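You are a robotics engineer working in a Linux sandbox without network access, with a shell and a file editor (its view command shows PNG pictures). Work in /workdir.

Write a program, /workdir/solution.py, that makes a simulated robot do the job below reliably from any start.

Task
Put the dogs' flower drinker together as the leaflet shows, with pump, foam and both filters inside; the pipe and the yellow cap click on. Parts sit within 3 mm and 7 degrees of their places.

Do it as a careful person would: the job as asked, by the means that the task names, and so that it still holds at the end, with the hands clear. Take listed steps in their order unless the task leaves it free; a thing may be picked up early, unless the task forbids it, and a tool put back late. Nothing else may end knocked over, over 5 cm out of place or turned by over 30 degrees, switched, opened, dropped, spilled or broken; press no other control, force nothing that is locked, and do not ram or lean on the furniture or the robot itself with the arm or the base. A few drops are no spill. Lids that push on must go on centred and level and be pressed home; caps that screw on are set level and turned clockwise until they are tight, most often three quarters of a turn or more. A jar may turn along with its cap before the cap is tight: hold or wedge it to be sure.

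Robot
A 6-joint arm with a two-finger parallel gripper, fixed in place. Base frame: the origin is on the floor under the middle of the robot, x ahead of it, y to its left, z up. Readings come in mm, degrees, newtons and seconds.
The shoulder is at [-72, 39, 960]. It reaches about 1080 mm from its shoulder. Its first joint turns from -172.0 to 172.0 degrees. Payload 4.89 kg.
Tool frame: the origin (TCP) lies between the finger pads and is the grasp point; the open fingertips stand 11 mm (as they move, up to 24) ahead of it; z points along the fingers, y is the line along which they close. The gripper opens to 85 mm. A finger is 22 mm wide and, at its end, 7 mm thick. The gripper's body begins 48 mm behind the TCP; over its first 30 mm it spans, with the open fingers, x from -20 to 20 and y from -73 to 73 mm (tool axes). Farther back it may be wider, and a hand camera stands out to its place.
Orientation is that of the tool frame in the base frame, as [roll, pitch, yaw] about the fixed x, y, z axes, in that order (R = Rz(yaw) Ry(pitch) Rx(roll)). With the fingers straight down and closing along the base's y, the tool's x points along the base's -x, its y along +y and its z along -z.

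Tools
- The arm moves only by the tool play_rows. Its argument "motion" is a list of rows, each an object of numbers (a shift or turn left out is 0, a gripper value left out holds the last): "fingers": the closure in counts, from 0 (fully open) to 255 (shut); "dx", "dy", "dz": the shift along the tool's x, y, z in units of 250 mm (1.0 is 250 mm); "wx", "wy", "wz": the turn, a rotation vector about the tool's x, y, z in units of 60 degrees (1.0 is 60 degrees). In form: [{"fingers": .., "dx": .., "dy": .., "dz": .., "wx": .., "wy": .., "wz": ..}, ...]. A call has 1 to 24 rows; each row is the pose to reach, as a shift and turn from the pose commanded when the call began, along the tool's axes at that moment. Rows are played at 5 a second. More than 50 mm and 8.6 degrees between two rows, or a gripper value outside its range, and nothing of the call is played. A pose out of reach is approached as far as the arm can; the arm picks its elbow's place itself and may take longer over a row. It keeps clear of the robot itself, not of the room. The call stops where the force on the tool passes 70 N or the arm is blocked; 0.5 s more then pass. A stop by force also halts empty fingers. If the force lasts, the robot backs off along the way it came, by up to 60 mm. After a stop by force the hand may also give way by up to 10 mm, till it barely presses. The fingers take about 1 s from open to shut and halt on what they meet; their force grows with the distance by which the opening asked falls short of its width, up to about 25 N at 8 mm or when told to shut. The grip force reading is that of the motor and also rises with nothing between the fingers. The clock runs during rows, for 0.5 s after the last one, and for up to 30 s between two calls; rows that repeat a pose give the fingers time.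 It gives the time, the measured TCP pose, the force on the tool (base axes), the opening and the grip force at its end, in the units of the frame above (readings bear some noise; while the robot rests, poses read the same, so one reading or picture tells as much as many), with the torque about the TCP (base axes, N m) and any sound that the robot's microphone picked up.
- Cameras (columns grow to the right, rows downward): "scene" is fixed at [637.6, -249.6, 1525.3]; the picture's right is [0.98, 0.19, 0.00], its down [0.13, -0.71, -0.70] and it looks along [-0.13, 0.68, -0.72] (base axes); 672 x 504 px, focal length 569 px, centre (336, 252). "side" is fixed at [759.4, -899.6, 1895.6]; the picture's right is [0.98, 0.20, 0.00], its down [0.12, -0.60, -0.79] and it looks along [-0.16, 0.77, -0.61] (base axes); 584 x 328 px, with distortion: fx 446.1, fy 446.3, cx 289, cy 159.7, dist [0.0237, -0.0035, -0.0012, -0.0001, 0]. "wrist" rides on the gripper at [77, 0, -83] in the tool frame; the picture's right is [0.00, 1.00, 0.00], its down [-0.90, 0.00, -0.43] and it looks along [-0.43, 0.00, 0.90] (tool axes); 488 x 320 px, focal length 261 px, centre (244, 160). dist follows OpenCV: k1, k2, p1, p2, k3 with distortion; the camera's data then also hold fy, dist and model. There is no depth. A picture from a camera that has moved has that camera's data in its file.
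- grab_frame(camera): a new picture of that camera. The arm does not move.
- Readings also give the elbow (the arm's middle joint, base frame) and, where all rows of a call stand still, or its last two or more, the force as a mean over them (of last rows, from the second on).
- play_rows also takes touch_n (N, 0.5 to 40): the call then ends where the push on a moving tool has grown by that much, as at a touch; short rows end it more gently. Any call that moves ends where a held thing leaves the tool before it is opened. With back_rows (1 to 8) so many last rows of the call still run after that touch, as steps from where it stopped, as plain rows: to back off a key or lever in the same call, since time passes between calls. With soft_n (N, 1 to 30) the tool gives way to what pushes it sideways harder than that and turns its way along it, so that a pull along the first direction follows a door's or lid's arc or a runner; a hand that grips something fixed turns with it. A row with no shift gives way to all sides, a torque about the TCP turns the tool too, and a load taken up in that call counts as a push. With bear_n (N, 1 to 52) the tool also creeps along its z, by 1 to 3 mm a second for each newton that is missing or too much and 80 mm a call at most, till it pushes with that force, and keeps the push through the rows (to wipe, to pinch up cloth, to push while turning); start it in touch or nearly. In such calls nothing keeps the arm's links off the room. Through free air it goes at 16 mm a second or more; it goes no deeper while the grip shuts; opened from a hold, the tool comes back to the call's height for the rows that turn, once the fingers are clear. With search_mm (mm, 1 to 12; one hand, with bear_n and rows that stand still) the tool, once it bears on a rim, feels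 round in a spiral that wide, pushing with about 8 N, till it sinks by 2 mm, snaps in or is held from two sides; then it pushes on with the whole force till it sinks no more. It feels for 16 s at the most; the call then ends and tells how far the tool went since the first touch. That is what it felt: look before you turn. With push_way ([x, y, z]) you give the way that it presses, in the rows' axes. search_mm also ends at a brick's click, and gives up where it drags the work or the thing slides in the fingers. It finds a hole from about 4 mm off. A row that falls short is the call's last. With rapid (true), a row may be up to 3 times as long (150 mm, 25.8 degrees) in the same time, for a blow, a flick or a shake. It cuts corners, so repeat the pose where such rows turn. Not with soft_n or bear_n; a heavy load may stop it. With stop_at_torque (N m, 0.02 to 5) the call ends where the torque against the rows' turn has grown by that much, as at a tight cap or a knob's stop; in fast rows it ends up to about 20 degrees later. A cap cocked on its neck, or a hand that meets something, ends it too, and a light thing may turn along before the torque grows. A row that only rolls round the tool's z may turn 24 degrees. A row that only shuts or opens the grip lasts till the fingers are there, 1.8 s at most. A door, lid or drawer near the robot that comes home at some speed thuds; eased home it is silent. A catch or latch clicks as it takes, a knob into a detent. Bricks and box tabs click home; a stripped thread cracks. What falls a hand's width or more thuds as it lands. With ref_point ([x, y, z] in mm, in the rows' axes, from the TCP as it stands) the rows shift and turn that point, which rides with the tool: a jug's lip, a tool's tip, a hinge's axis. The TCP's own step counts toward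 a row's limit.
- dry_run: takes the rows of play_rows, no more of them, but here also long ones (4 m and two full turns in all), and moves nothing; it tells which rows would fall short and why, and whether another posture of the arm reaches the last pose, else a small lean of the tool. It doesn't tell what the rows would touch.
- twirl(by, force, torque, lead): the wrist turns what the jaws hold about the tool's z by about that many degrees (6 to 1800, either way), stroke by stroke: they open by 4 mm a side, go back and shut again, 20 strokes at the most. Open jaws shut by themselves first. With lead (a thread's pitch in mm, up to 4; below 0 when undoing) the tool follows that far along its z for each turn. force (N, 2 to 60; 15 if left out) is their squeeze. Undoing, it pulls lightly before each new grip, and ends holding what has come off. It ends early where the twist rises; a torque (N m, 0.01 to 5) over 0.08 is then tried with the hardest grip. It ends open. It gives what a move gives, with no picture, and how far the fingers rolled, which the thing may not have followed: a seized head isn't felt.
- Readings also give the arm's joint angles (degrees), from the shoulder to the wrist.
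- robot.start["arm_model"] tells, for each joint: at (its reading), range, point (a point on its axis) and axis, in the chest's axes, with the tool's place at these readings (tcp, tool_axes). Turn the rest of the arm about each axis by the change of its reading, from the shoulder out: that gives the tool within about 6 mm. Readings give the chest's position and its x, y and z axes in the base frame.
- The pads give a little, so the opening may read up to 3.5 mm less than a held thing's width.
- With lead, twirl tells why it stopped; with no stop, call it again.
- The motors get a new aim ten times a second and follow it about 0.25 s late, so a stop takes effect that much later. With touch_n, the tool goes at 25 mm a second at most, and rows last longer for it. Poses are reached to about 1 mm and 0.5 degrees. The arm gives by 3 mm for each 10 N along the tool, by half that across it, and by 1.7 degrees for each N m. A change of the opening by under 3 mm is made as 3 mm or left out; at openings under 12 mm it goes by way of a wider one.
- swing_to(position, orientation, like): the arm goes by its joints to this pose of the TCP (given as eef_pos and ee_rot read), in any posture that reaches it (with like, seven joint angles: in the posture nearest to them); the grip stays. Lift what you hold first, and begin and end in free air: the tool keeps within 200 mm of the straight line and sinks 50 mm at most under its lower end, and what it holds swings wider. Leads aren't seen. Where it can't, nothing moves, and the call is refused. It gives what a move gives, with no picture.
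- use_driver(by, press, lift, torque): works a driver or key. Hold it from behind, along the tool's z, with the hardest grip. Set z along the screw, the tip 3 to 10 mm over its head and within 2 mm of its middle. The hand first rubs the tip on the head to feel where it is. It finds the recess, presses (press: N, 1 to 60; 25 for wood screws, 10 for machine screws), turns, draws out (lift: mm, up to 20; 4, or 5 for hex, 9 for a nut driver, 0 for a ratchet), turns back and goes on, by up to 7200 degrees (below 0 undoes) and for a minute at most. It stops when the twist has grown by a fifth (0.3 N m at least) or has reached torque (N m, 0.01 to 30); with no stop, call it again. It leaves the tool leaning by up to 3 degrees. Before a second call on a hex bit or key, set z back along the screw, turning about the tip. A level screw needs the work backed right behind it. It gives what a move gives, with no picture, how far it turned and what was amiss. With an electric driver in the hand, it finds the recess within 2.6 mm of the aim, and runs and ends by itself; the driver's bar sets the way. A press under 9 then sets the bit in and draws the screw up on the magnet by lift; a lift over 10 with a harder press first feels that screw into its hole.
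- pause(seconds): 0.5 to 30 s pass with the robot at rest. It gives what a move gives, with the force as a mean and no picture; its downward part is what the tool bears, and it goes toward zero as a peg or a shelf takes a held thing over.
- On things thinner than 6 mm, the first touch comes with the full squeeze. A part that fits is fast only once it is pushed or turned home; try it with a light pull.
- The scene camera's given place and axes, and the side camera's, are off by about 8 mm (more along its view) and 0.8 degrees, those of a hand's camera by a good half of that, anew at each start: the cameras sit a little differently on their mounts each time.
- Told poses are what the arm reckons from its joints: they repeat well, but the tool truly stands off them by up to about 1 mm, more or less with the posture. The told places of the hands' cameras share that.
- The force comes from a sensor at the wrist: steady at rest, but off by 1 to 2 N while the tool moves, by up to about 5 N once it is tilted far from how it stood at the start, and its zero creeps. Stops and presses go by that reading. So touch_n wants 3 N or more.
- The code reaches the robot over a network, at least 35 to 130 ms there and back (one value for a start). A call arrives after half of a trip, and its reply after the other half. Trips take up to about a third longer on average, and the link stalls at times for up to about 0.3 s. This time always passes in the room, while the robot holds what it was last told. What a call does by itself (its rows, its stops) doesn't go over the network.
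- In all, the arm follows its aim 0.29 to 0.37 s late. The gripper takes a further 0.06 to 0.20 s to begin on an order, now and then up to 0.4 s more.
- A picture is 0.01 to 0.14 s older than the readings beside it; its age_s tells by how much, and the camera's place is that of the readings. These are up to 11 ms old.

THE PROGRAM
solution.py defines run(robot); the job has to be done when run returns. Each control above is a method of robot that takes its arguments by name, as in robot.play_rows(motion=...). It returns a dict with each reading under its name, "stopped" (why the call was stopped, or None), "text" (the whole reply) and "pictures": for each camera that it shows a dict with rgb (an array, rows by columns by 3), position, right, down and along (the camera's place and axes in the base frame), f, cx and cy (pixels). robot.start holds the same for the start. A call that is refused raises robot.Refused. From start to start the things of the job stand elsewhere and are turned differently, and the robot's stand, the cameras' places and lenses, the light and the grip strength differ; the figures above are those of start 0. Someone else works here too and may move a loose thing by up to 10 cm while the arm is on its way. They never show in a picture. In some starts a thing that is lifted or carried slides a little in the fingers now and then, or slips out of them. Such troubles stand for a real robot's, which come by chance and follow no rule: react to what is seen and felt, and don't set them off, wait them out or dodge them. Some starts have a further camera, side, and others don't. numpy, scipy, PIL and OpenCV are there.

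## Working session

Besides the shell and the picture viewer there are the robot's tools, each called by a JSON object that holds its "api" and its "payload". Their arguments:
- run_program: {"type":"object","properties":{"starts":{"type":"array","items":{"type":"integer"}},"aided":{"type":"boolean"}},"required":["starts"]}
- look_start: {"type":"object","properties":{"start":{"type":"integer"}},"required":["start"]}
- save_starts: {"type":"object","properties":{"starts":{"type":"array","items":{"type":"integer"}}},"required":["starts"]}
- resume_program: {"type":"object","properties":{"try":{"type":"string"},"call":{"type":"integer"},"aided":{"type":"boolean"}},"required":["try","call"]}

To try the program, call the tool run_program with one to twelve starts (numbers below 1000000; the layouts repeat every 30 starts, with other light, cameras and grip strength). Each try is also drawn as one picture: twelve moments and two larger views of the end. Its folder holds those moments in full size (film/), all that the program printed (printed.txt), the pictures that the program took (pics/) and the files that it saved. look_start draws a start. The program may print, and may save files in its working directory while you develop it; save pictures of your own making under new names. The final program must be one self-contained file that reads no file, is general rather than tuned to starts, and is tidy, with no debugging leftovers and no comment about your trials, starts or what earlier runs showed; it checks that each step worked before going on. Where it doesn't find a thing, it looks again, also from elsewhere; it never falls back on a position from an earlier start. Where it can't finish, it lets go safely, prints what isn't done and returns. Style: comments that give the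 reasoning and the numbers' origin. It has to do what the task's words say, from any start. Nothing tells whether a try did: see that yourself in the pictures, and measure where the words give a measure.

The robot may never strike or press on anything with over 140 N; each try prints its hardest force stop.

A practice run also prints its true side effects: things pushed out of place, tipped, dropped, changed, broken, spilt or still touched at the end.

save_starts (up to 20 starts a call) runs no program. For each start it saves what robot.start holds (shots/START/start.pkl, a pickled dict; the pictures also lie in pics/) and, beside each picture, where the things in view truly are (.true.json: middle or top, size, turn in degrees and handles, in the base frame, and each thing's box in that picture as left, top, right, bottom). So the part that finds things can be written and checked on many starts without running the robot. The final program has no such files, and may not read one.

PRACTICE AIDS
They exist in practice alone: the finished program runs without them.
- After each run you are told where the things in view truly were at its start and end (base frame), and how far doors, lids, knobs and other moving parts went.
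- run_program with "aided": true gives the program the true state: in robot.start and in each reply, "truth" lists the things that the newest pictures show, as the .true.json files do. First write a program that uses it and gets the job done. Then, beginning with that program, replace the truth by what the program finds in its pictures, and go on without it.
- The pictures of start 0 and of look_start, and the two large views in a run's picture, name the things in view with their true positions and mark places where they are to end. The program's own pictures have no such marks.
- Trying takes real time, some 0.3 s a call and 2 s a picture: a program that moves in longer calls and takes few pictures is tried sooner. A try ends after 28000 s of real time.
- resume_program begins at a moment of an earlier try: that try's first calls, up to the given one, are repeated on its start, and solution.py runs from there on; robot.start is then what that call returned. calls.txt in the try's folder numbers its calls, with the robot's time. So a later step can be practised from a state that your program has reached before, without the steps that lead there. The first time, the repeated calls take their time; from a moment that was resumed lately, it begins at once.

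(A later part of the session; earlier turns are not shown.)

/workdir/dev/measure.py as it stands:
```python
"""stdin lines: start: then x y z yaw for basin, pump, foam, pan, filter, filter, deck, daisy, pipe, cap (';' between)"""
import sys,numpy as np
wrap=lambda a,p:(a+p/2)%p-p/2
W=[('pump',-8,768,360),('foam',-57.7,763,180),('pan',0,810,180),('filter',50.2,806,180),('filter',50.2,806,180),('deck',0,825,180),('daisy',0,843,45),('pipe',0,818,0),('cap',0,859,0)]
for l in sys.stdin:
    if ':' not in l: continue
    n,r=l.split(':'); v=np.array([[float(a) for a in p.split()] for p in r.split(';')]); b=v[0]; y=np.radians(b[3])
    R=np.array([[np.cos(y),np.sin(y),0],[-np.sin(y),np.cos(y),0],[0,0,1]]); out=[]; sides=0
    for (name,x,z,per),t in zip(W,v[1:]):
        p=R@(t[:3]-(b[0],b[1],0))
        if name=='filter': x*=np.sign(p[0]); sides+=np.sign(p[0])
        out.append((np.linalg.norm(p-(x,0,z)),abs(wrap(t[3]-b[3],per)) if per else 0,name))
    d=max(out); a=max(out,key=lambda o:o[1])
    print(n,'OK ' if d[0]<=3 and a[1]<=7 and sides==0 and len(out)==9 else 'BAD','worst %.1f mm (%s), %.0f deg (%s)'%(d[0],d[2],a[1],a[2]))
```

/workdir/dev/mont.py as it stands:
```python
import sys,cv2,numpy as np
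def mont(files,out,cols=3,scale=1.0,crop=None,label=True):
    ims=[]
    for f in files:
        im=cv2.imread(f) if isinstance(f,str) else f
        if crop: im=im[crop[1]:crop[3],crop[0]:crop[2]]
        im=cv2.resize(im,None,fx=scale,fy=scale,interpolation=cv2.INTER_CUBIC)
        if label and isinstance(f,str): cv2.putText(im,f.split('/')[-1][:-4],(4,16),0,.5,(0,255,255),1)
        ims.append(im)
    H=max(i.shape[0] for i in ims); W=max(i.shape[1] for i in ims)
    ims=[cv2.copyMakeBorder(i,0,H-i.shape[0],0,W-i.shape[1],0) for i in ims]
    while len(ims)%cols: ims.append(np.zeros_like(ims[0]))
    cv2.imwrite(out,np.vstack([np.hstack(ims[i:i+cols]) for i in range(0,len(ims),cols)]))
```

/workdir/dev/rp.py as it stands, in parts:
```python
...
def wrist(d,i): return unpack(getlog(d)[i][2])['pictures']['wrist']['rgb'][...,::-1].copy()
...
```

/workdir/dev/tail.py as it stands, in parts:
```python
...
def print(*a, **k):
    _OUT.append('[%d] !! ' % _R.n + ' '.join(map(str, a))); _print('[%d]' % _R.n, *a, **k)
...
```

{"api": "run_program", "payload": {"starts": [4060,4061,4062,4063,4064,4065,4066,4067,4068,4069,4070,4071]}}

```text
start 4060: the program ran to its end; ended at 481 s after 215 calls; force stops 0; side effects: none; picture: runs/054_start4060/film.png
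truly, at the start (base frame, mm): drinker basin middle [561.0, 425.0, 771.0], turned 29.0 degrees; drinker pump middle [332.0, 526.0, 764.0], turned -32.0 degrees; filter foam middle [315.0, 608.0, 759.0], turned -128.0 degrees; filter pan middle [405.0, 665.0, 760.0], turned -37.0 degrees; charcoal filter middle [680.0, 225.0, 751.0], turned -179.0 degrees; charcoal filter middle [759.0, 190.0, 751.0], turned -70.0 degrees; drinking deck middle [838.0, 268.0, 755.0], turned -49.0 degrees; daisy ring middle [798.0, 132.0, 751.0], turned -49.0 degrees; riser pipe middle [367.0, 578.0, 753.0], turned 154.0 degrees; spout cap middle [754.0, 352.0, 752.0], turned 87.0 degrees; drinker parts tray middle [369.0, 617.0, 748.0], turned -37.0 degrees; teal t-shirt middle [168.0, 870.0, 786.0], its own corners (two of the hem, then the upper outer ends) [[207.0, 770.0, 742.0], [198.0, 806.0, 741.0], [264.0, 830.0, 770.0], [254.0, 820.0, 744.0]], the middle of its top edge [142.0, 927.0, 819.0], 13% lying open
truly, at the end (base frame, mm): drinker basin middle [561.0, 425.0, 771.0], turned 29.0 degrees; drinker pump middle [555.0, 421.0, 768.0], turned 29.0 degrees; filter foam middle [512.0, 397.0, 763.0], turned -151.0 degrees; filter pan middle [562.0, 425.0, 810.0], turned -151.0 degrees; charcoal filter middle [606.0, 450.0, 806.0], turned -152.0 degrees; charcoal filter middle [518.0, 401.0, 806.0], turned 29.0 degrees; drinking deck middle [563.0, 425.0, 825.0], turned 28.0 degrees; daisy ring middle [562.0, 425.0, 843.0], turned -19.0 degrees; riser pipe middle [562.0, 425.0, 818.0], turned -164.0 degrees; spout cap middle [562.0, 425.0, 859.0], turned 172.0 degrees; drinker leaflet middle [799.0, 632.0, 873.0], turned -51.0 degrees; drinker parts tray middle [369.0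, 617.0, 748.0], turned -37.0 degrees; drinker parts tray middle [782.0, 219.0, 746.0], turned -49.0 degrees
The drinker is put together.

start 4061: the program ran to its end; ended at 439 s after 218 calls; force stops 0; side effects: none; picture: runs/054_start4061/film.png
truly, at the start (base frame, mm): drinker basin middle [648.0, 383.0, 771.0], turned -121.0 degrees; drinker pump middle [351.0, 532.0, 764.0], turned -177.0 degrees; filter foam middle [409.0, 485.0, 759.0], turned 167.0 degrees; filter pan middle [466.0, 597.0, 760.0], turned -36.0 degrees; charcoal filter middle [730.0, 212.0, 751.0], turned 83.0 degrees; charcoal filter middle [745.0, 121.0, 751.0], turned -52.0 degrees; drinking deck middle [896.0, 211.0, 755.0], turned -52.0 degrees; daisy ring middle [849.0, 78.0, 751.0], turned -52.0 degrees; riser pipe middle [510.0, 457.0, 753.0], turned 63.0 degrees; spout cap middle [801.0, 142.0, 752.0], turned 76.0 degrees; drinker parts tray middle [431.0, 549.0, 748.0], turned -36.0 degrees
truly, at the end (base frame, mm): drinker basin middle [648.0, 383.0, 771.0], turned -121.0 degrees; drinker pump middle [652.0, 390.0, 768.0], turned -121.0 degrees; filter foam middle [678.0, 432.0, 763.0], turned -121.0 degrees; filter pan middle [648.0, 384.0, 810.0], turned -121.0 degrees; charcoal filter middle [674.0, 426.0, 806.0], turned 60.0 degrees; charcoal filter middle [623.0, 341.0, 806.0], turned 58.0 degrees; drinking deck middle [649.0, 384.0, 825.0], turned 59.0 degrees; daisy ring middle [648.0, 383.0, 843.0], turned -32.0 degrees; riser pipe middle [648.0, 383.0, 818.0], turned -172.0 degrees; spout cap middle [648.0, 383.0, 859.0], turned 104.0 degrees; drinker leaflet middle [787.0, 663.0, 873.0], turned -40.0 degrees; drinker parts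 tray middle [431.0, 549.0, 748.0], turned -36.0 degrees; drinker parts tray middle [838.0, 165.0, 746.0], turned -52.0 degrees
Trying again: the foam does not sit right.
The drinker is put together.

start 4062: the program ran to its end; ended at 627 s after 239 calls; force stops 0; side effects: none; picture: runs/054_start4062/film.png
truly, at the start (base frame, mm): drinker basin middle [694.0, 468.0, 771.0], turned 136.0 degrees; drinker pump middle [323.0, 612.0, 764.0], turned -50.0 degrees; filter foam middle [349.0, 543.0, 759.0], turned -139.0 degrees; filter pan middle [513.0, 608.0, 760.0], turned -149.0 degrees; charcoal filter middle [762.0, 274.0, 751.0], turned -94.0 degrees; charcoal filter middle [805.0, 192.0, 751.0], turned 136.0 degrees; drinking deck middle [918.0, 272.0, 755.0], turned -50.0 degrees; daisy ring middle [875.0, 137.0, 751.0], turned -50.0 degrees; riser pipe middle [424.0, 456.0, 753.0], turned -164.0 degrees; spout cap middle [751.0, 147.0, 752.0], turned 98.0 degrees
truly, at the end (base frame, mm): drinker basin middle [694.0, 468.0, 771.0], turned 136.0 degrees; drinker pump middle [700.0, 463.0, 768.0], turned 136.0 degrees; filter foam middle [735.0, 428.0, 763.0], turned 136.0 degrees; filter pan middle [694.0, 468.0, 810.0], turned 136.0 degrees; charcoal filter middle [730.0, 435.0, 806.0], turned 136.0 degrees; charcoal filter middle [658.0, 503.0, 806.0], turned 135.0 degrees; drinking deck middle [695.0, 468.0, 825.0], turned -45.0 degrees; daisy ring middle [694.0, 468.0, 843.0], turned -45.0 degrees; riser pipe middle [694.0, 468.0, 818.0], turned -162.0 degrees; spout cap middle [694.0, 468.0, 859.0], turned 105.0 degrees; drinker leaflet middle [861.0, 646.0, 873.0], turned -43.0 degrees; drinker parts tray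 middle [442.0, 611.0, 748.0], turned -50.0 degrees; drinker parts tray middle [861.0, 224.0, 746.0], turned -50.0 degrees
The drinker is put together.

start 4063: the program ran to its end; ended at 796 s after 393 calls; force stops 0; side effects: none; picture: runs/054_start4063/film.png
truly, at the start (base frame, mm): drinker basin middle [713.0, 460.0, 771.0], turned 36.0 degrees; drinker pump middle [355.0, 634.0, 764.0], turned -9.0 degrees; filter foam middle [441.0, 512.0, 759.0], turned -23.0 degrees; filter pan middle [498.0, 720.0, 760.0], turned 21.0 degrees; charcoal filter middle [857.0, 117.0, 751.0], turned -56.0 degrees; charcoal filter middle [786.0, 221.0, 751.0], turned -81.0 degrees; drinking deck middle [924.0, 318.0, 755.0], turned -43.0 degrees; daisy ring middle [896.0, 179.0, 751.0], turned -43.0 degrees; riser pipe middle [616.0, 623.0, 753.0], turned -155.0 degrees; spout cap middle [824.0, 278.0, 752.0], turned 10.0 degrees; drinker parts tray middle [873.0, 264.0, 746.0], turned -43.0 degrees
truly, at the end (base frame, mm): drinker basin middle [713.0, 460.0, 771.0], turned 36.0 degrees; drinker pump middle [707.0, 456.0, 768.0], turned 36.0 degrees; filter foam middle [666.0, 427.0, 763.0], turned 36.0 degrees; filter pan middle [713.0, 461.0, 810.0], turned 36.0 degrees; charcoal filter middle [754.0, 489.0, 806.0], turned 36.0 degrees; charcoal filter middle [673.0, 431.0, 806.0], turned -145.0 degrees; drinking deck middle [714.0, 461.0, 825.0], turned 37.0 degrees; daisy ring middle [713.0, 461.0, 843.0], turned -54.0 degrees; riser pipe middle [713.0, 461.0, 818.0], turned -51.0 degrees; spout cap middle [713.0, 461.0, 859.0], turned 24.0 degrees; drinker parts tray middle [873.0, 264.0, 746.0], turned -43.0 degrees; drinker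 leaflet middle [896.0, 698.0, 873.0], turned -50.0 degrees; drinker parts tray middle [479.0, 663.0, 748.0], turned -52.0 degrees
Trying again: the pipe does not sit right.
Trying again: the pipe does not sit right.
The drinker is put together.

start 4064: the program ran to its end; ended at 518 s after 228 calls; force stops 0; side effects: none; picture: runs/054_start4064/film.png
truly, at the start (base frame, mm): drinker basin middle [590.0, 353.0, 771.0], turned 44.0 degrees; drinker pump middle [355.0, 462.0, 764.0], turned 138.0 degrees; filter foam middle [288.0, 536.0, 759.0], turned 134.0 degrees; filter pan middle [423.0, 653.0, 760.0], turned -48.0 degrees; charcoal filter middle [651.0, 203.0, 751.0], turned -27.0 degrees; charcoal filter middle [697.0, 141.0, 751.0], turned -40.0 degrees; drinking deck middle [826.0, 262.0, 755.0], turned -40.0 degrees; daisy ring middle [808.0, 121.0, 751.0], turned -40.0 degrees; riser pipe middle [388.0, 517.0, 753.0], turned -17.0 degrees; spout cap middle [772.0, 74.0, 752.0], turned 178.0 degrees
truly, at the end (base frame, mm): drinker basin middle [590.0, 353.0, 771.0], turned 44.0 degrees; drinker pump middle [584.0, 347.0, 768.0], turned 44.0 degrees; filter foam middle [549.0, 312.0, 763.0], turned 44.0 degrees; filter pan middle [590.0, 353.0, 810.0], turned -136.0 degrees; charcoal filter middle [626.0, 387.0, 806.0], turned 44.0 degrees; charcoal filter middle [554.0, 319.0, 806.0], turned 44.0 degrees; drinking deck middle [589.0, 353.0, 825.0], turned 43.0 degrees; daisy ring middle [589.0, 353.0, 843.0], turned -43.0 degrees; riser pipe middle [590.0, 353.0, 818.0], turned -129.0 degrees; spout cap middle [590.0, 353.0, 859.0], turned -163.0 degrees; drinker parts tray middle [779.0, 204.0, 746.0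], turned -40.0 degrees; drinker leaflet middle [848.0, 585.0, 873.0], turned -56.0 degrees; drinker parts tray middle [379.0, 613.0, 748.0], turned -48.0 degrees
Trying again: the daisy does not sit right.
The drinker is put together.

start 4065: the program ran to its end; ended at 405 s after 202 calls; force stops 0; side effects: none; picture: runs/054_start4065/film.png
truly, at the start (base frame, mm): drinker basin middle [620.0, 525.0, 771.0], turned -75.0 degrees; drinker pump middle [252.0, 688.0, 764.0], turned -45.0 degrees; filter foam middle [293.0, 641.0, 759.0], turned -24.0 degrees; filter pan middle [421.0, 682.0, 760.0], turned 142.0 degrees; charcoal filter middle [665.0, 324.0, 751.0], turned -69.0 degrees; charcoal filter middle [736.0, 295.0, 751.0], turned -20.0 degrees; drinking deck middle [842.0, 364.0, 755.0], turned -46.0 degrees; daisy ring middle [807.0, 227.0, 751.0], turned -46.0 degrees; riser pipe middle [336.0, 600.0, 753.0], turned 10.0 degrees; spout cap middle [732.0, 196.0, 752.0], turned 123.0 degrees; drinker parts tray middle [370.0, 696.0, 748.0], turned -45.0 degrees
truly, at the end (base frame, mm): drinker basin middle [620.0, 525.0, 771.0], turned -75.0 degrees; drinker pump middle [618.0, 534.0, 768.0], turned -75.0 degrees; filter foam middle [605.0, 581.0, 763.0], turned -75.0 degrees; filter pan middle [620.0, 526.0, 810.0], turned 105.0 degrees; charcoal filter middle [607.0, 573.0, 806.0], turned -75.0 degrees; charcoal filter middle [633.0, 477.0, 806.0], turned 104.0 degrees; drinking deck middle [620.0, 526.0, 825.0], turned -76.0 degrees; daisy ring middle [621.0, 526.0, 843.0], turned -32.0 degrees; riser pipe middle [620.0, 526.0, 818.0], turned -158.0 degrees; spout cap middle [620.0, 526.0, 859.0], turned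 157.0 degrees; drinker leaflet middle [790.0, 728.0, 873.0], turned -43.0 degrees; drinker parts tray middle [788.0, 313.0, 746.0], turned -46.0 degrees; drinker parts tray middle [370.0, 696.0, 748.0], turned -45.0 degrees
The drinker is put together.

start 4066: the program ran to its end; ended at 546 s after 248 calls; force stops 0; side effects: none; picture: runs/054_start4066/film.png
truly, at the start (base frame, mm): drinker basin middle [605.0, 431.0, 771.0], turned 18.0 degrees; drinker pump middle [279.0, 603.0, 764.0], turned 2.0 degrees; filter foam middle [375.0, 587.0, 759.0], turned 79.0 degrees; filter pan middle [419.0, 722.0, 760.0], turned -32.0 degrees; charcoal filter middle [716.0, 294.0, 751.0], turned -55.0 degrees; charcoal filter middle [730.0, 215.0, 751.0], turned -54.0 degrees; drinking deck middle [885.0, 300.0, 755.0], turned -54.0 degrees; daisy ring middle [832.0, 168.0, 751.0], turned -54.0 degrees; riser pipe middle [430.0, 516.0, 753.0], turned 49.0 degrees; spout cap middle [809.0, 249.0, 752.0], turned 31.0 degrees; drinker parts tray middle [825.0, 256.0, 746.0], turned -54.0 degrees
truly, at the end (base frame, mm): drinker basin middle [606.0, 429.0, 771.0], turned 18.0 degrees; drinker pump middle [598.0, 427.0, 768.0], turned 18.0 degrees; filter foam middle [550.0, 412.0, 763.0], turned 18.0 degrees; filter pan middle [605.0, 430.0, 810.0], turned 18.0 degrees; charcoal filter middle [652.0, 445.0, 806.0], turned 17.0 degrees; charcoal filter middle [557.0, 414.0, 806.0], turned 19.0 degrees; drinking deck middle [605.0, 430.0, 825.0], turned 16.0 degrees; daisy ring middle [606.0, 430.0, 843.0], turned -29.0 degrees; riser pipe middle [605.0, 429.0, 818.0], turned -122.0 degrees; spout cap middle [605.0, 429.0, 859.0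], turned 42.0 degrees; drinker leaflet middle [859.0, 641.0, 873.0], turned -45.0 degrees; drinker parts tray middle [825.0, 256.0, 746.0], turned -54.0 degrees; drinker parts tray middle [388.0, 671.0, 748.0], turned -32.0 degrees
Trying again: the pan does not lie in the fingers as it should.
Trying again: a move was stopped in row 1: the held thing left the tool; the commanded pose is now the measured one.
The drinker is put together.

start 4067: the program ran to its end; ended at 521 s after 265 calls; force stops 0; side effects: none; picture: runs/054_start4067/film.png
truly, at the start (base frame, mm): drinker basin middle [673.0, 375.0, 771.0], turned -8.0 degrees; drinker pump middle [413.0, 596.0, 764.0], turned 36.0 degrees; filter foam middle [430.0, 486.0, 759.0], turned 13.0 degrees; filter pan middle [524.0, 629.0, 760.0], turned -47.0 degrees; charcoal filter middle [742.0, 175.0, 751.0], turned -41.0 degrees; charcoal filter middle [821.0, 155.0, 751.0], turned 32.0 degrees; drinking deck middle [928.0, 244.0, 755.0], turned -41.0 degrees; daisy ring middle [906.0, 105.0, 751.0], turned -41.0 degrees; riser pipe middle [596.0, 530.0, 752.0], turned 119.0 degrees; spout cap middle [858.0, 50.0, 752.0], turned -41.0 degrees; drinker parts tray middle [480.0, 588.0, 748.0], turned -47.0 degrees
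truly, at the end (base frame, mm): drinker basin middle [673.0, 375.0, 771.0], turned -8.0 degrees; drinker pump middle [666.0, 376.0, 768.0], turned -8.0 degrees; filter foam middle [616.0, 384.0, 763.0], turned -8.0 degrees; filter pan middle [674.0, 375.0, 810.0], turned -8.0 degrees; charcoal filter middle [723.0, 368.0, 806.0], turned -9.0 degrees; charcoal filter middle [624.0, 382.0, 806.0], turned -8.0 degrees; drinking deck middle [674.0, 375.0, 825.0], turned -8.0 degrees; daisy ring middle [674.0, 375.0, 843.0], turned -53.0 degrees; riser pipe middle [674.0, 375.0, 818.0], turned -160.0 degrees; spout cap middle [674.0, 375.0, 859.0], turned -6.0 degrees; drinker leaflet middle [904.0, 588.0, 873.0], turned -42.0 degrees; drinker parts tray middle [879.0, 188.0, 746.0], turned -41.0 degrees; drinker parts tray middle [480.0, 588.0, 748.0], turned -47.0 degrees
Trying again: the fingers got no good hold of the foam.
Trying again: the fingers got no good hold of the foam.
Trying again: the fingers got no good hold of the foam.
Trying again: the fingers got no good hold of the foam.
The drinker is put together.

start 4068: the program ran to its end; ended at 439 s after 205 calls; force stops 0; side effects: none; picture: runs/054_start4068/film.png
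truly, at the start (base frame, mm): drinker basin middle [729.0, 406.0, 771.0], turned 65.0 degrees; drinker pump middle [328.0, 550.0, 764.0], turned 129.0 degrees; filter foam middle [426.0, 506.0, 759.0], turned -41.0 degrees; filter pan middle [512.0, 629.0, 760.0], turned -41.0 degrees; charcoal filter middle [758.0, 182.0, 751.0], turned -43.0 degrees; charcoal filter middle [840.0, 190.0, 751.0], turned 40.0 degrees; drinking deck middle [947.0, 245.0, 755.0], turned -43.0 degrees; daisy ring middle [920.0, 106.0, 751.0], turned -43.0 degrees; riser pipe middle [421.0, 586.0, 753.0], turned -31.0 degrees; spout cap middle [778.0, 242.0, 752.0], turned -65.0 degrees
truly, at the end (base frame, mm): drinker basin middle [729.0, 406.0, 771.0], turned 65.0 degrees; drinker pump middle [726.0, 399.0, 768.0], turned 65.0 degrees; filter foam middle [705.0, 354.0, 763.0], turned -115.0 degrees; filter pan middle [730.0, 406.0, 810.0], turned -115.0 degrees; charcoal filter middle [751.0, 451.0, 806.0], turned 66.0 degrees; charcoal filter middle [709.0, 361.0, 806.0], turned 66.0 degrees; drinking deck middle [731.0, 406.0, 825.0], turned -116.0 degrees; daisy ring middle [730.0, 406.0, 843.0], turned -25.0 degrees; riser pipe middle [730.0, 406.0, 818.0], turned -87.0 degrees; spout cap middle [730.0, 406.0, 859.0], turned 16.0 degrees; drinker leaflet middle [832.0, 655.0, 873.0], turned -46.0 degrees; drinker parts tray middle [896.0, 190.0, 746.0], turned -43.0 degrees; drinker parts tray middle [473.0, 584.0, 748.0], turned -41.0 degrees
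The drinker is put together.

start 4069: the program ran to its end; ended at 387 s after 206 calls; force stops 0; side effects: none; picture: runs/054_start4069/film.png
truly, at the start (base frame, mm): drinker basin middle [530.0, 384.0, 771.0], turned -24.0 degrees; drinker pump middle [171.0, 531.0, 764.0], turned -44.0 degrees; filter foam middle [253.0, 444.0, 759.0], turned -134.0 degrees; filter pan middle [331.0, 584.0, 760.0], turned -44.0 degrees; charcoal filter middle [563.0, 162.0, 751.0], turned -53.0 degrees; charcoal filter middle [622.0, 109.0, 751.0], turned -107.0 degrees; drinking deck middle [760.0, 193.0, 755.0], turned -53.0 degrees; daisy ring middle [710.0, 60.0, 751.0], turned -53.0 degrees; riser pipe middle [355.0, 429.0, 753.0], turned -136.0 degrees; spout cap middle [652.0, 16.0, 752.0], turned -53.0 degrees; drinker parts tray middle [700.0, 147.0, 746.0], turned -53.0 degrees
truly, at the end (base frame, mm): drinker basin middle [530.0, 384.0, 771.0], turned -24.0 degrees; drinker pump middle [523.0, 388.0, 768.0], turned -24.0 degrees; filter foam middle [478.0, 407.0, 763.0], turned 156.0 degrees; filter pan middle [530.0, 384.0, 810.0], turned -24.0 degrees; charcoal filter middle [484.0, 405.0, 806.0], turned -24.0 degrees; charcoal filter middle [575.0, 364.0, 806.0], turned 156.0 degrees; drinking deck middle [530.0, 384.0, 825.0], turned -24.0 degrees; daisy ring middle [530.0, 384.0, 843.0], turned -24.0 degrees; riser pipe middle [530.0, 384.0, 818.0], turned -127.0 degrees; spout cap middle [530.0, 384.0, 859.0], turned -12.0 degrees; drinker leaflet middle [754.0, 554.0, 873.0], turned -40.0 degrees; drinker parts tray middle [700.0, 147.0, 746.0], turned -53.0 degrees; drinker parts tray middle [289.0, 541.0, 748.0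], turned -44.0 degrees
The drinker is put together.

start 4070: the program ran to its end; ended at 395 s after 198 calls; force stops 0; side effects: none; picture: runs/054_start4070/film.png
truly, at the start (base frame, mm): drinker basin middle [642.0, 358.0, 771.0], turned -175.0 degrees; drinker pump middle [281.0, 489.0, 764.0], turned -43.0 degrees; filter foam middle [349.0, 426.0, 759.0], turned -43.0 degrees; filter pan middle [417.0, 537.0, 760.0], turned 146.0 degrees; charcoal filter middle [774.0, 125.0, 751.0], turned -141.0 degrees; charcoal filter middle [693.0, 114.0, 751.0], turned -60.0 degrees; drinking deck middle [895.0, 158.0, 755.0], turned -53.0 degrees; daisy ring middle [844.0, 27.0, 751.0], turned -53.0 degrees; riser pipe middle [377.0, 381.0, 753.0], turned 13.0 degrees; spout cap middle [734.0, 73.0, 752.0], turned -132.0 degrees
truly, at the end (base frame, mm): drinker basin middle [642.0, 358.0, 771.0], turned -175.0 degrees; drinker pump middle [650.0, 359.0, 768.0], turned -174.0 degrees; filter foam middle [699.0, 363.0, 763.0], turned -175.0 degrees; filter pan middle [643.0, 359.0, 810.0], turned -175.0 degrees; charcoal filter middle [593.0, 354.0, 806.0], turned -174.0 degrees; charcoal filter middle [693.0, 364.0, 806.0], turned 6.0 degrees; drinking deck middle [644.0, 358.0, 825.0], turned 5.0 degrees; daisy ring middle [643.0, 358.0, 843.0], turned -40.0 degrees; riser pipe middle [643.0, 358.0, 818.0], turned -128.0 degrees; spout cap middle [643.0, 358.0, 859.0], turned -99.0 degrees; drinker leaflet middle [830.0, 540.0, 873.0], turned -48.0 degrees; drinker parts tray middle [399.0, 502.0, 748.0], turned -43.0 degrees; drinker parts tray middle [835.0, 114.0, 746.0], turned -53.0 degrees
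The drinker is put together.

start 4071: the program ran to its end; ended at 529 s after 241 calls; force stops 0; side effects: none; picture: runs/054_start4071/film.png
truly, at the start (base frame, mm): drinker basin middle [695.0, 401.0, 771.0], turned 71.0 degrees; drinker pump middle [361.0, 446.0, 764.0], turned -135.0 degrees; filter foam middle [315.0, 525.0, 759.0], turned -76.0 degrees; filter pan middle [443.0, 624.0, 760.0], turned -48.0 degrees; charcoal filter middle [829.0, 143.0, 751.0], turned -141.0 degrees; charcoal filter middle [755.0, 124.0, 751.0], turned 3.0 degrees; drinking deck middle [946.0, 144.0, 755.0], turned -63.0 degrees; daisy ring middle [791.0, 18.0, 751.0], turned 33.0 degrees; riser pipe middle [438.0, 476.0, 753.0], turned -171.0 degrees; spout cap middle [858.0, 84.0, 752.0], turned 27.0 degrees
truly, at the end (base frame, mm): drinker basin middle [695.0, 401.0, 771.0], turned 71.0 degrees; drinker pump middle [692.0, 394.0, 768.0], turned 71.0 degrees; filter foam middle [676.0, 347.0, 763.0], turned -108.0 degrees; filter pan middle [694.0, 401.0, 810.0], turned -109.0 degrees; charcoal filter middle [678.0, 353.0, 806.0], turned -109.0 degrees; charcoal filter middle [710.0, 448.0, 806.0], turned 71.0 degrees; drinking deck middle [694.0, 402.0, 825.0], turned -109.0 degrees; daisy ring middle [694.0, 402.0, 843.0], turned 71.0 degrees; riser pipe middle [694.0, 402.0, 818.0], turned -164.0 degrees; spout cap middle [694.0, 402.0, 859.0], turned 47.0 degrees; drinker leaflet middle [854.0, 582.0, 873.0], turned -48.0 degrees; drinker parts tray middle [879.0, 110.0, 746.0], turned -63.0 degrees; drinker parts tray middle [399.0, 584.0, 748.0], turned -48.0 degrees
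Trying again: the pan did not go home.
The drinker is put together.
```

```bash
cd /workdir && python3 dev/measure.py <<'E'
4060: 561 425 771 29;555 421 768 29;512 397 763 -151;562 425 810 -151;606 450 806 -152;518 401 806 29;563 425 825 28;562 425 843 -19;562 425 818 0;562 425 859 0
4061: 648 383 771 -121;652 390 768 -121;678 432 763 -121;648 384 810 -121;674 426 806 60;623 341 806 58;649 384 825 59;648 383 843 -32;648 383 818 0;648 383 859 0
4062: 694 468 771 136;700 463 768 136;735 428 763 136;694 468 810 136;730 435 806 136;658 503 806 135;695 468 825 -45;694 468 843 -45;694 468 818 0;694 468 859 0
4063: 713 460 771 36;707 456 768 36;666 427 763 36;713 461 810 36;754 489 806 36;673 431 806 -145;714 461 825 37;713 461 843 -54;713 461 818 0;713 461 859 0
4064: 590 353 771 44;584 347 768 44;549 312 763 44;590 353 810 -136;626 387 806 44;554 319 806 44;589 353 825 43;589 353 843 -43;590 353 818 0;590 353 859 0
4065: 620 525 771 -75;618 534 768 -75;605 581 763 -75;620 526 810 105;607 573 806 -75;633 477 806 104;620 526 825 -76;621 526 843 -32;620 526 818 0;620 526 859 0
4066: 606 429 771 18;598 427 768 18;550 412 763 18;605 430 810 18;652 445 806 17;557 414 806 19;605 430 825 16;606 430 843 -29;605 429 818 0;605 429 859 0
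4067: 673 375 771 -8;666 376 768 -8;616 384 763 -8;674 375 810 -8;723 368 806 -9;624 382 806 -8;674 375 825 -8;674 375 843 -53;674 375 818 0;674 375 859 0
4068: 729 406 771 65;726 399 768 65;705 354 763 -115;730 406 810 -115;751 451 806 66;709 361 806 66;731 406 825 -116;730 406 843 -25;730 406 818 0;730 406 859 0
4069: 530 384 771 -24;523 388 768 -24;478 407 763 156;530 384 810 -24;484 405 806 -24;575 364 806 156;530 384 825 -24;530 384 843 -24;530 384 818 0;530 384 859 0
4070: 642 358 771 -175;650 359 768 -174;699 363 763 -175;643 359 810 -175;593 354 806 -174;693 364 806 6;644 358 825 5;643 358 843 -40;643 358 818 0;643 358 859 0
4071: 695 401 771 71;692 394 768 71;676 347 763 -108;694 401 810 -109;678 353 806 -109;710 448 806 71;694 402 825 -109;694 402 843 71;694 402 818 0;694 402 859 0
E
python3 - <<'E'
import sys; sys.path[:0]=['/workdir/dev']
from mont import mont
import glob
f=sorted(glob.glob('/workdir/runs/054_start4063/pics/*wrist.png')); print(len(f),[x[-13:-10] for x in f])
E
```

```text
4060 OK  worst 2.0 mm (deck), 3 deg (daisy)
4061 OK  worst 1.4 mm (deck), 1 deg (filter)
4062 OK  worst 1.9 mm (filter), 1 deg (filter)
4063 OK  worst 1.4 mm (deck), 1 deg (filter)
4064 OK  worst 1.0 mm (foam), 3 deg (daisy)
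4065 OK  worst 1.4 mm (daisy), 2 deg (daisy)
4066 OK  worst 1.8 mm (filter), 2 deg (deck)
4067 OK  worst 1.0 mm (pipe), 1 deg (filter)
4068 OK  worst 2.0 mm (deck), 1 deg (filter)
4069 OK  worst 1.0 mm (filter), 0 deg (pump)
4070 OK  worst 2.0 mm (deck), 1 deg (pump)
4071 OK  worst 1.4 mm (filter), 1 deg (foam)
100 ['000', '004', '007', '009', '012', '014', '017', '020', '022', '025', '027', '039', '046', '048', '050', '053', '055', '064', '070', '072', '075', '078', '080', '083', '085', '095', '135', '138', '140', '143', '145', '148', '156', '210', '231', '234', '236', '239', '242', '244', '246', '248', '251', '253', '255', '257', '260', '262', '264', '266', '269', '271', '273', '275', '278', '280', '282', '284', '287', '289', '291', '298', '305', '308', '310', '312', '320', '327', '329', '331', '334', '340', '345', '347', '349', '351', '354', '361', '366', '368', '370', '372', '374', '382', '389', '392', '394', '396', '402', '407', '409', '411', '413', '420', '426', '429', '430', '433', '434', '437']
```

View /workdir/runs/054_start4063/film.png

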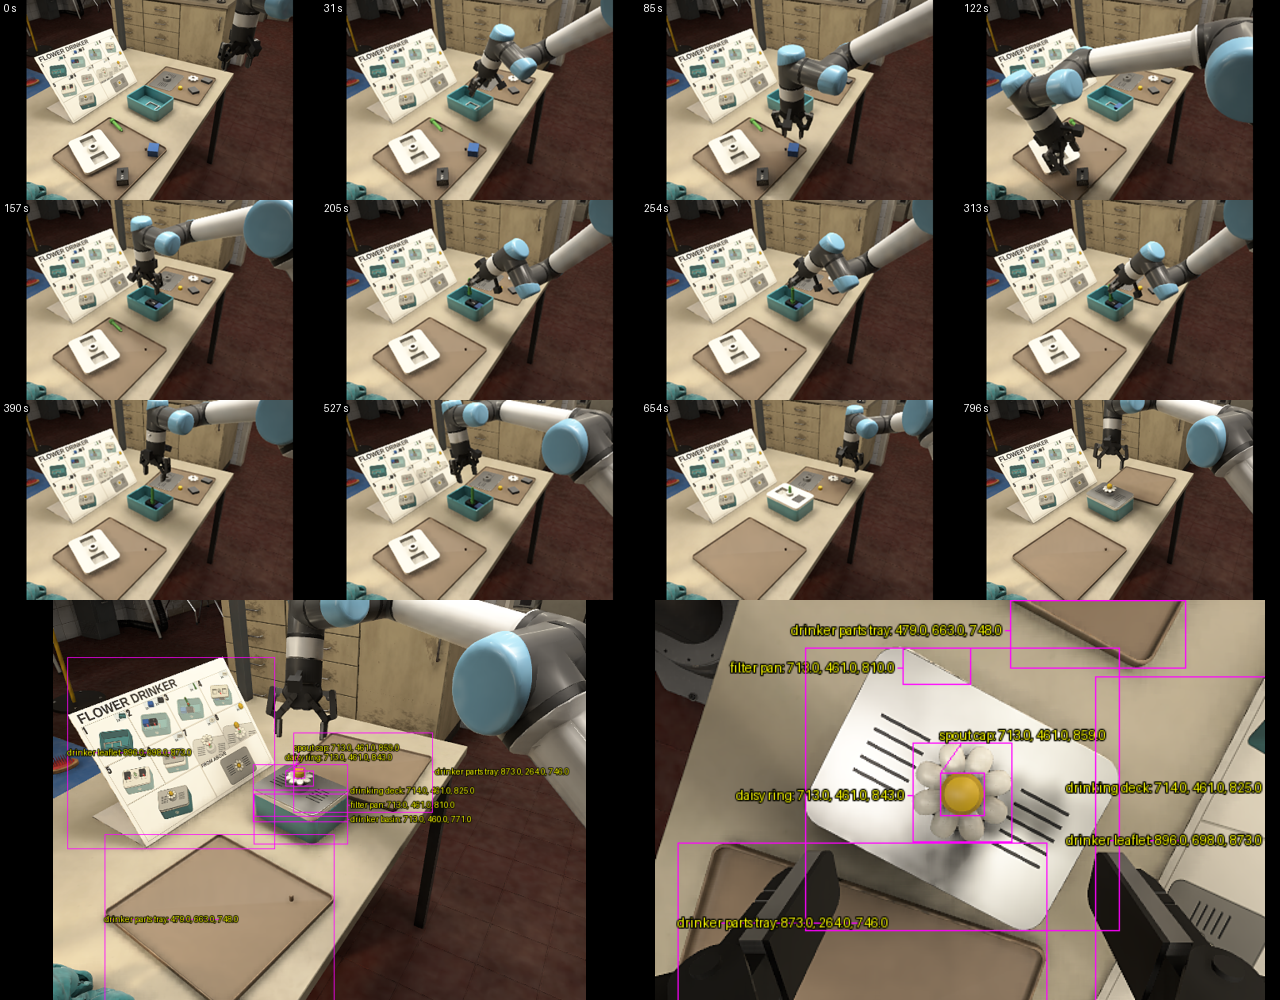

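```bash
cd /workdir && python3 - <<'E'
import sys; sys.path[:0]=['dev']
from mont import mont
d='runs/054_start4063/pics/'
mont([d+'%03d_wrist.png'%i for i in (85,95,135,138,140,145,148,156,210,231,234,239)],'/tmp/m1.png',cols=3,scale=0.9)
E
sed -n '76,215p' runs/054_start4063/calls.txt | awk '{printf "%s:%s%s ", $1,$2,($4=="grab_frame"?"G":"")}'
```

```text
76:206.8 77:208.8 78:210.1 79:211.5 80:212.7 81:214.1 82:215.4 83:216.7 84:218.0 85:219.4 86:220.6 87:222.0 88:223.2 89:224.7 90:225.9 91:227.3 92:228.5 93:230.0 94:231.2 95:232.7 96:233.9 97:235.3 98:236.5 99:238.0 100:239.2 101:240.6 102:241.9 103:243.3 104:244.6 105:246.1 106:247.4 107:249.6 108:250.6 109:252.3 110:253.7 111:253.8G 112:254.9 113:257.4 114:257.4G 115:258.8 116:258.9G 117:260.3 118:261.3 119:261.4G 120:267.0 121:267.1G 122:273.7 123:273.8G 124:275.4 125:277.6 126:279.1 127:280.3 128:281.2 129:283.1 130:283.1G 131:284.6 132:286.6 133:287.9 134:289.2 135:290.5 136:291.9 137:293.2 138:294.6 139:295.8 140:297.2 141:298.4 142:299.9 143:301.1 144:302.6 145:303.8 146:305.3 147:306.5 148:308.0 149:309.2 150:310.5 151:311.8 152:313.2 153:314.5 154:316.0 155:317.2 156:318.6 157:319.9 158:321.3 159:322.6 160:324.1 161:325.3 162:326.8 163:328.0 164:329.4 165:330.6 166:332.2 167:333.4 168:334.8 169:336.1 170:337.5 171:338.7 172:340.2 173:341.4 174:342.9 175:344.1 176:345.6 177:346.8 178:347.9 179:348.9 180:349.0G 181:350.5 182:352.5 183:353.8 184:355.2 185:356.4 186:357.9 187:359.1 188:360.6 189:361.8 190:363.3 191:364.5 192:365.9 193:367.2 194:368.6 195:369.9 196:372.1 197:373.2 198:375.0 199:376.5 200:376.5G 201:377.7 202:380.2 203:380.2G 204:381.6 205:381.7G 206:383.1 207:384.1 208:384.2G 209:390.3 210:390.4G 211:395.1 212:395.2G 213:402.9 214:402.9G 215:409.1 
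```

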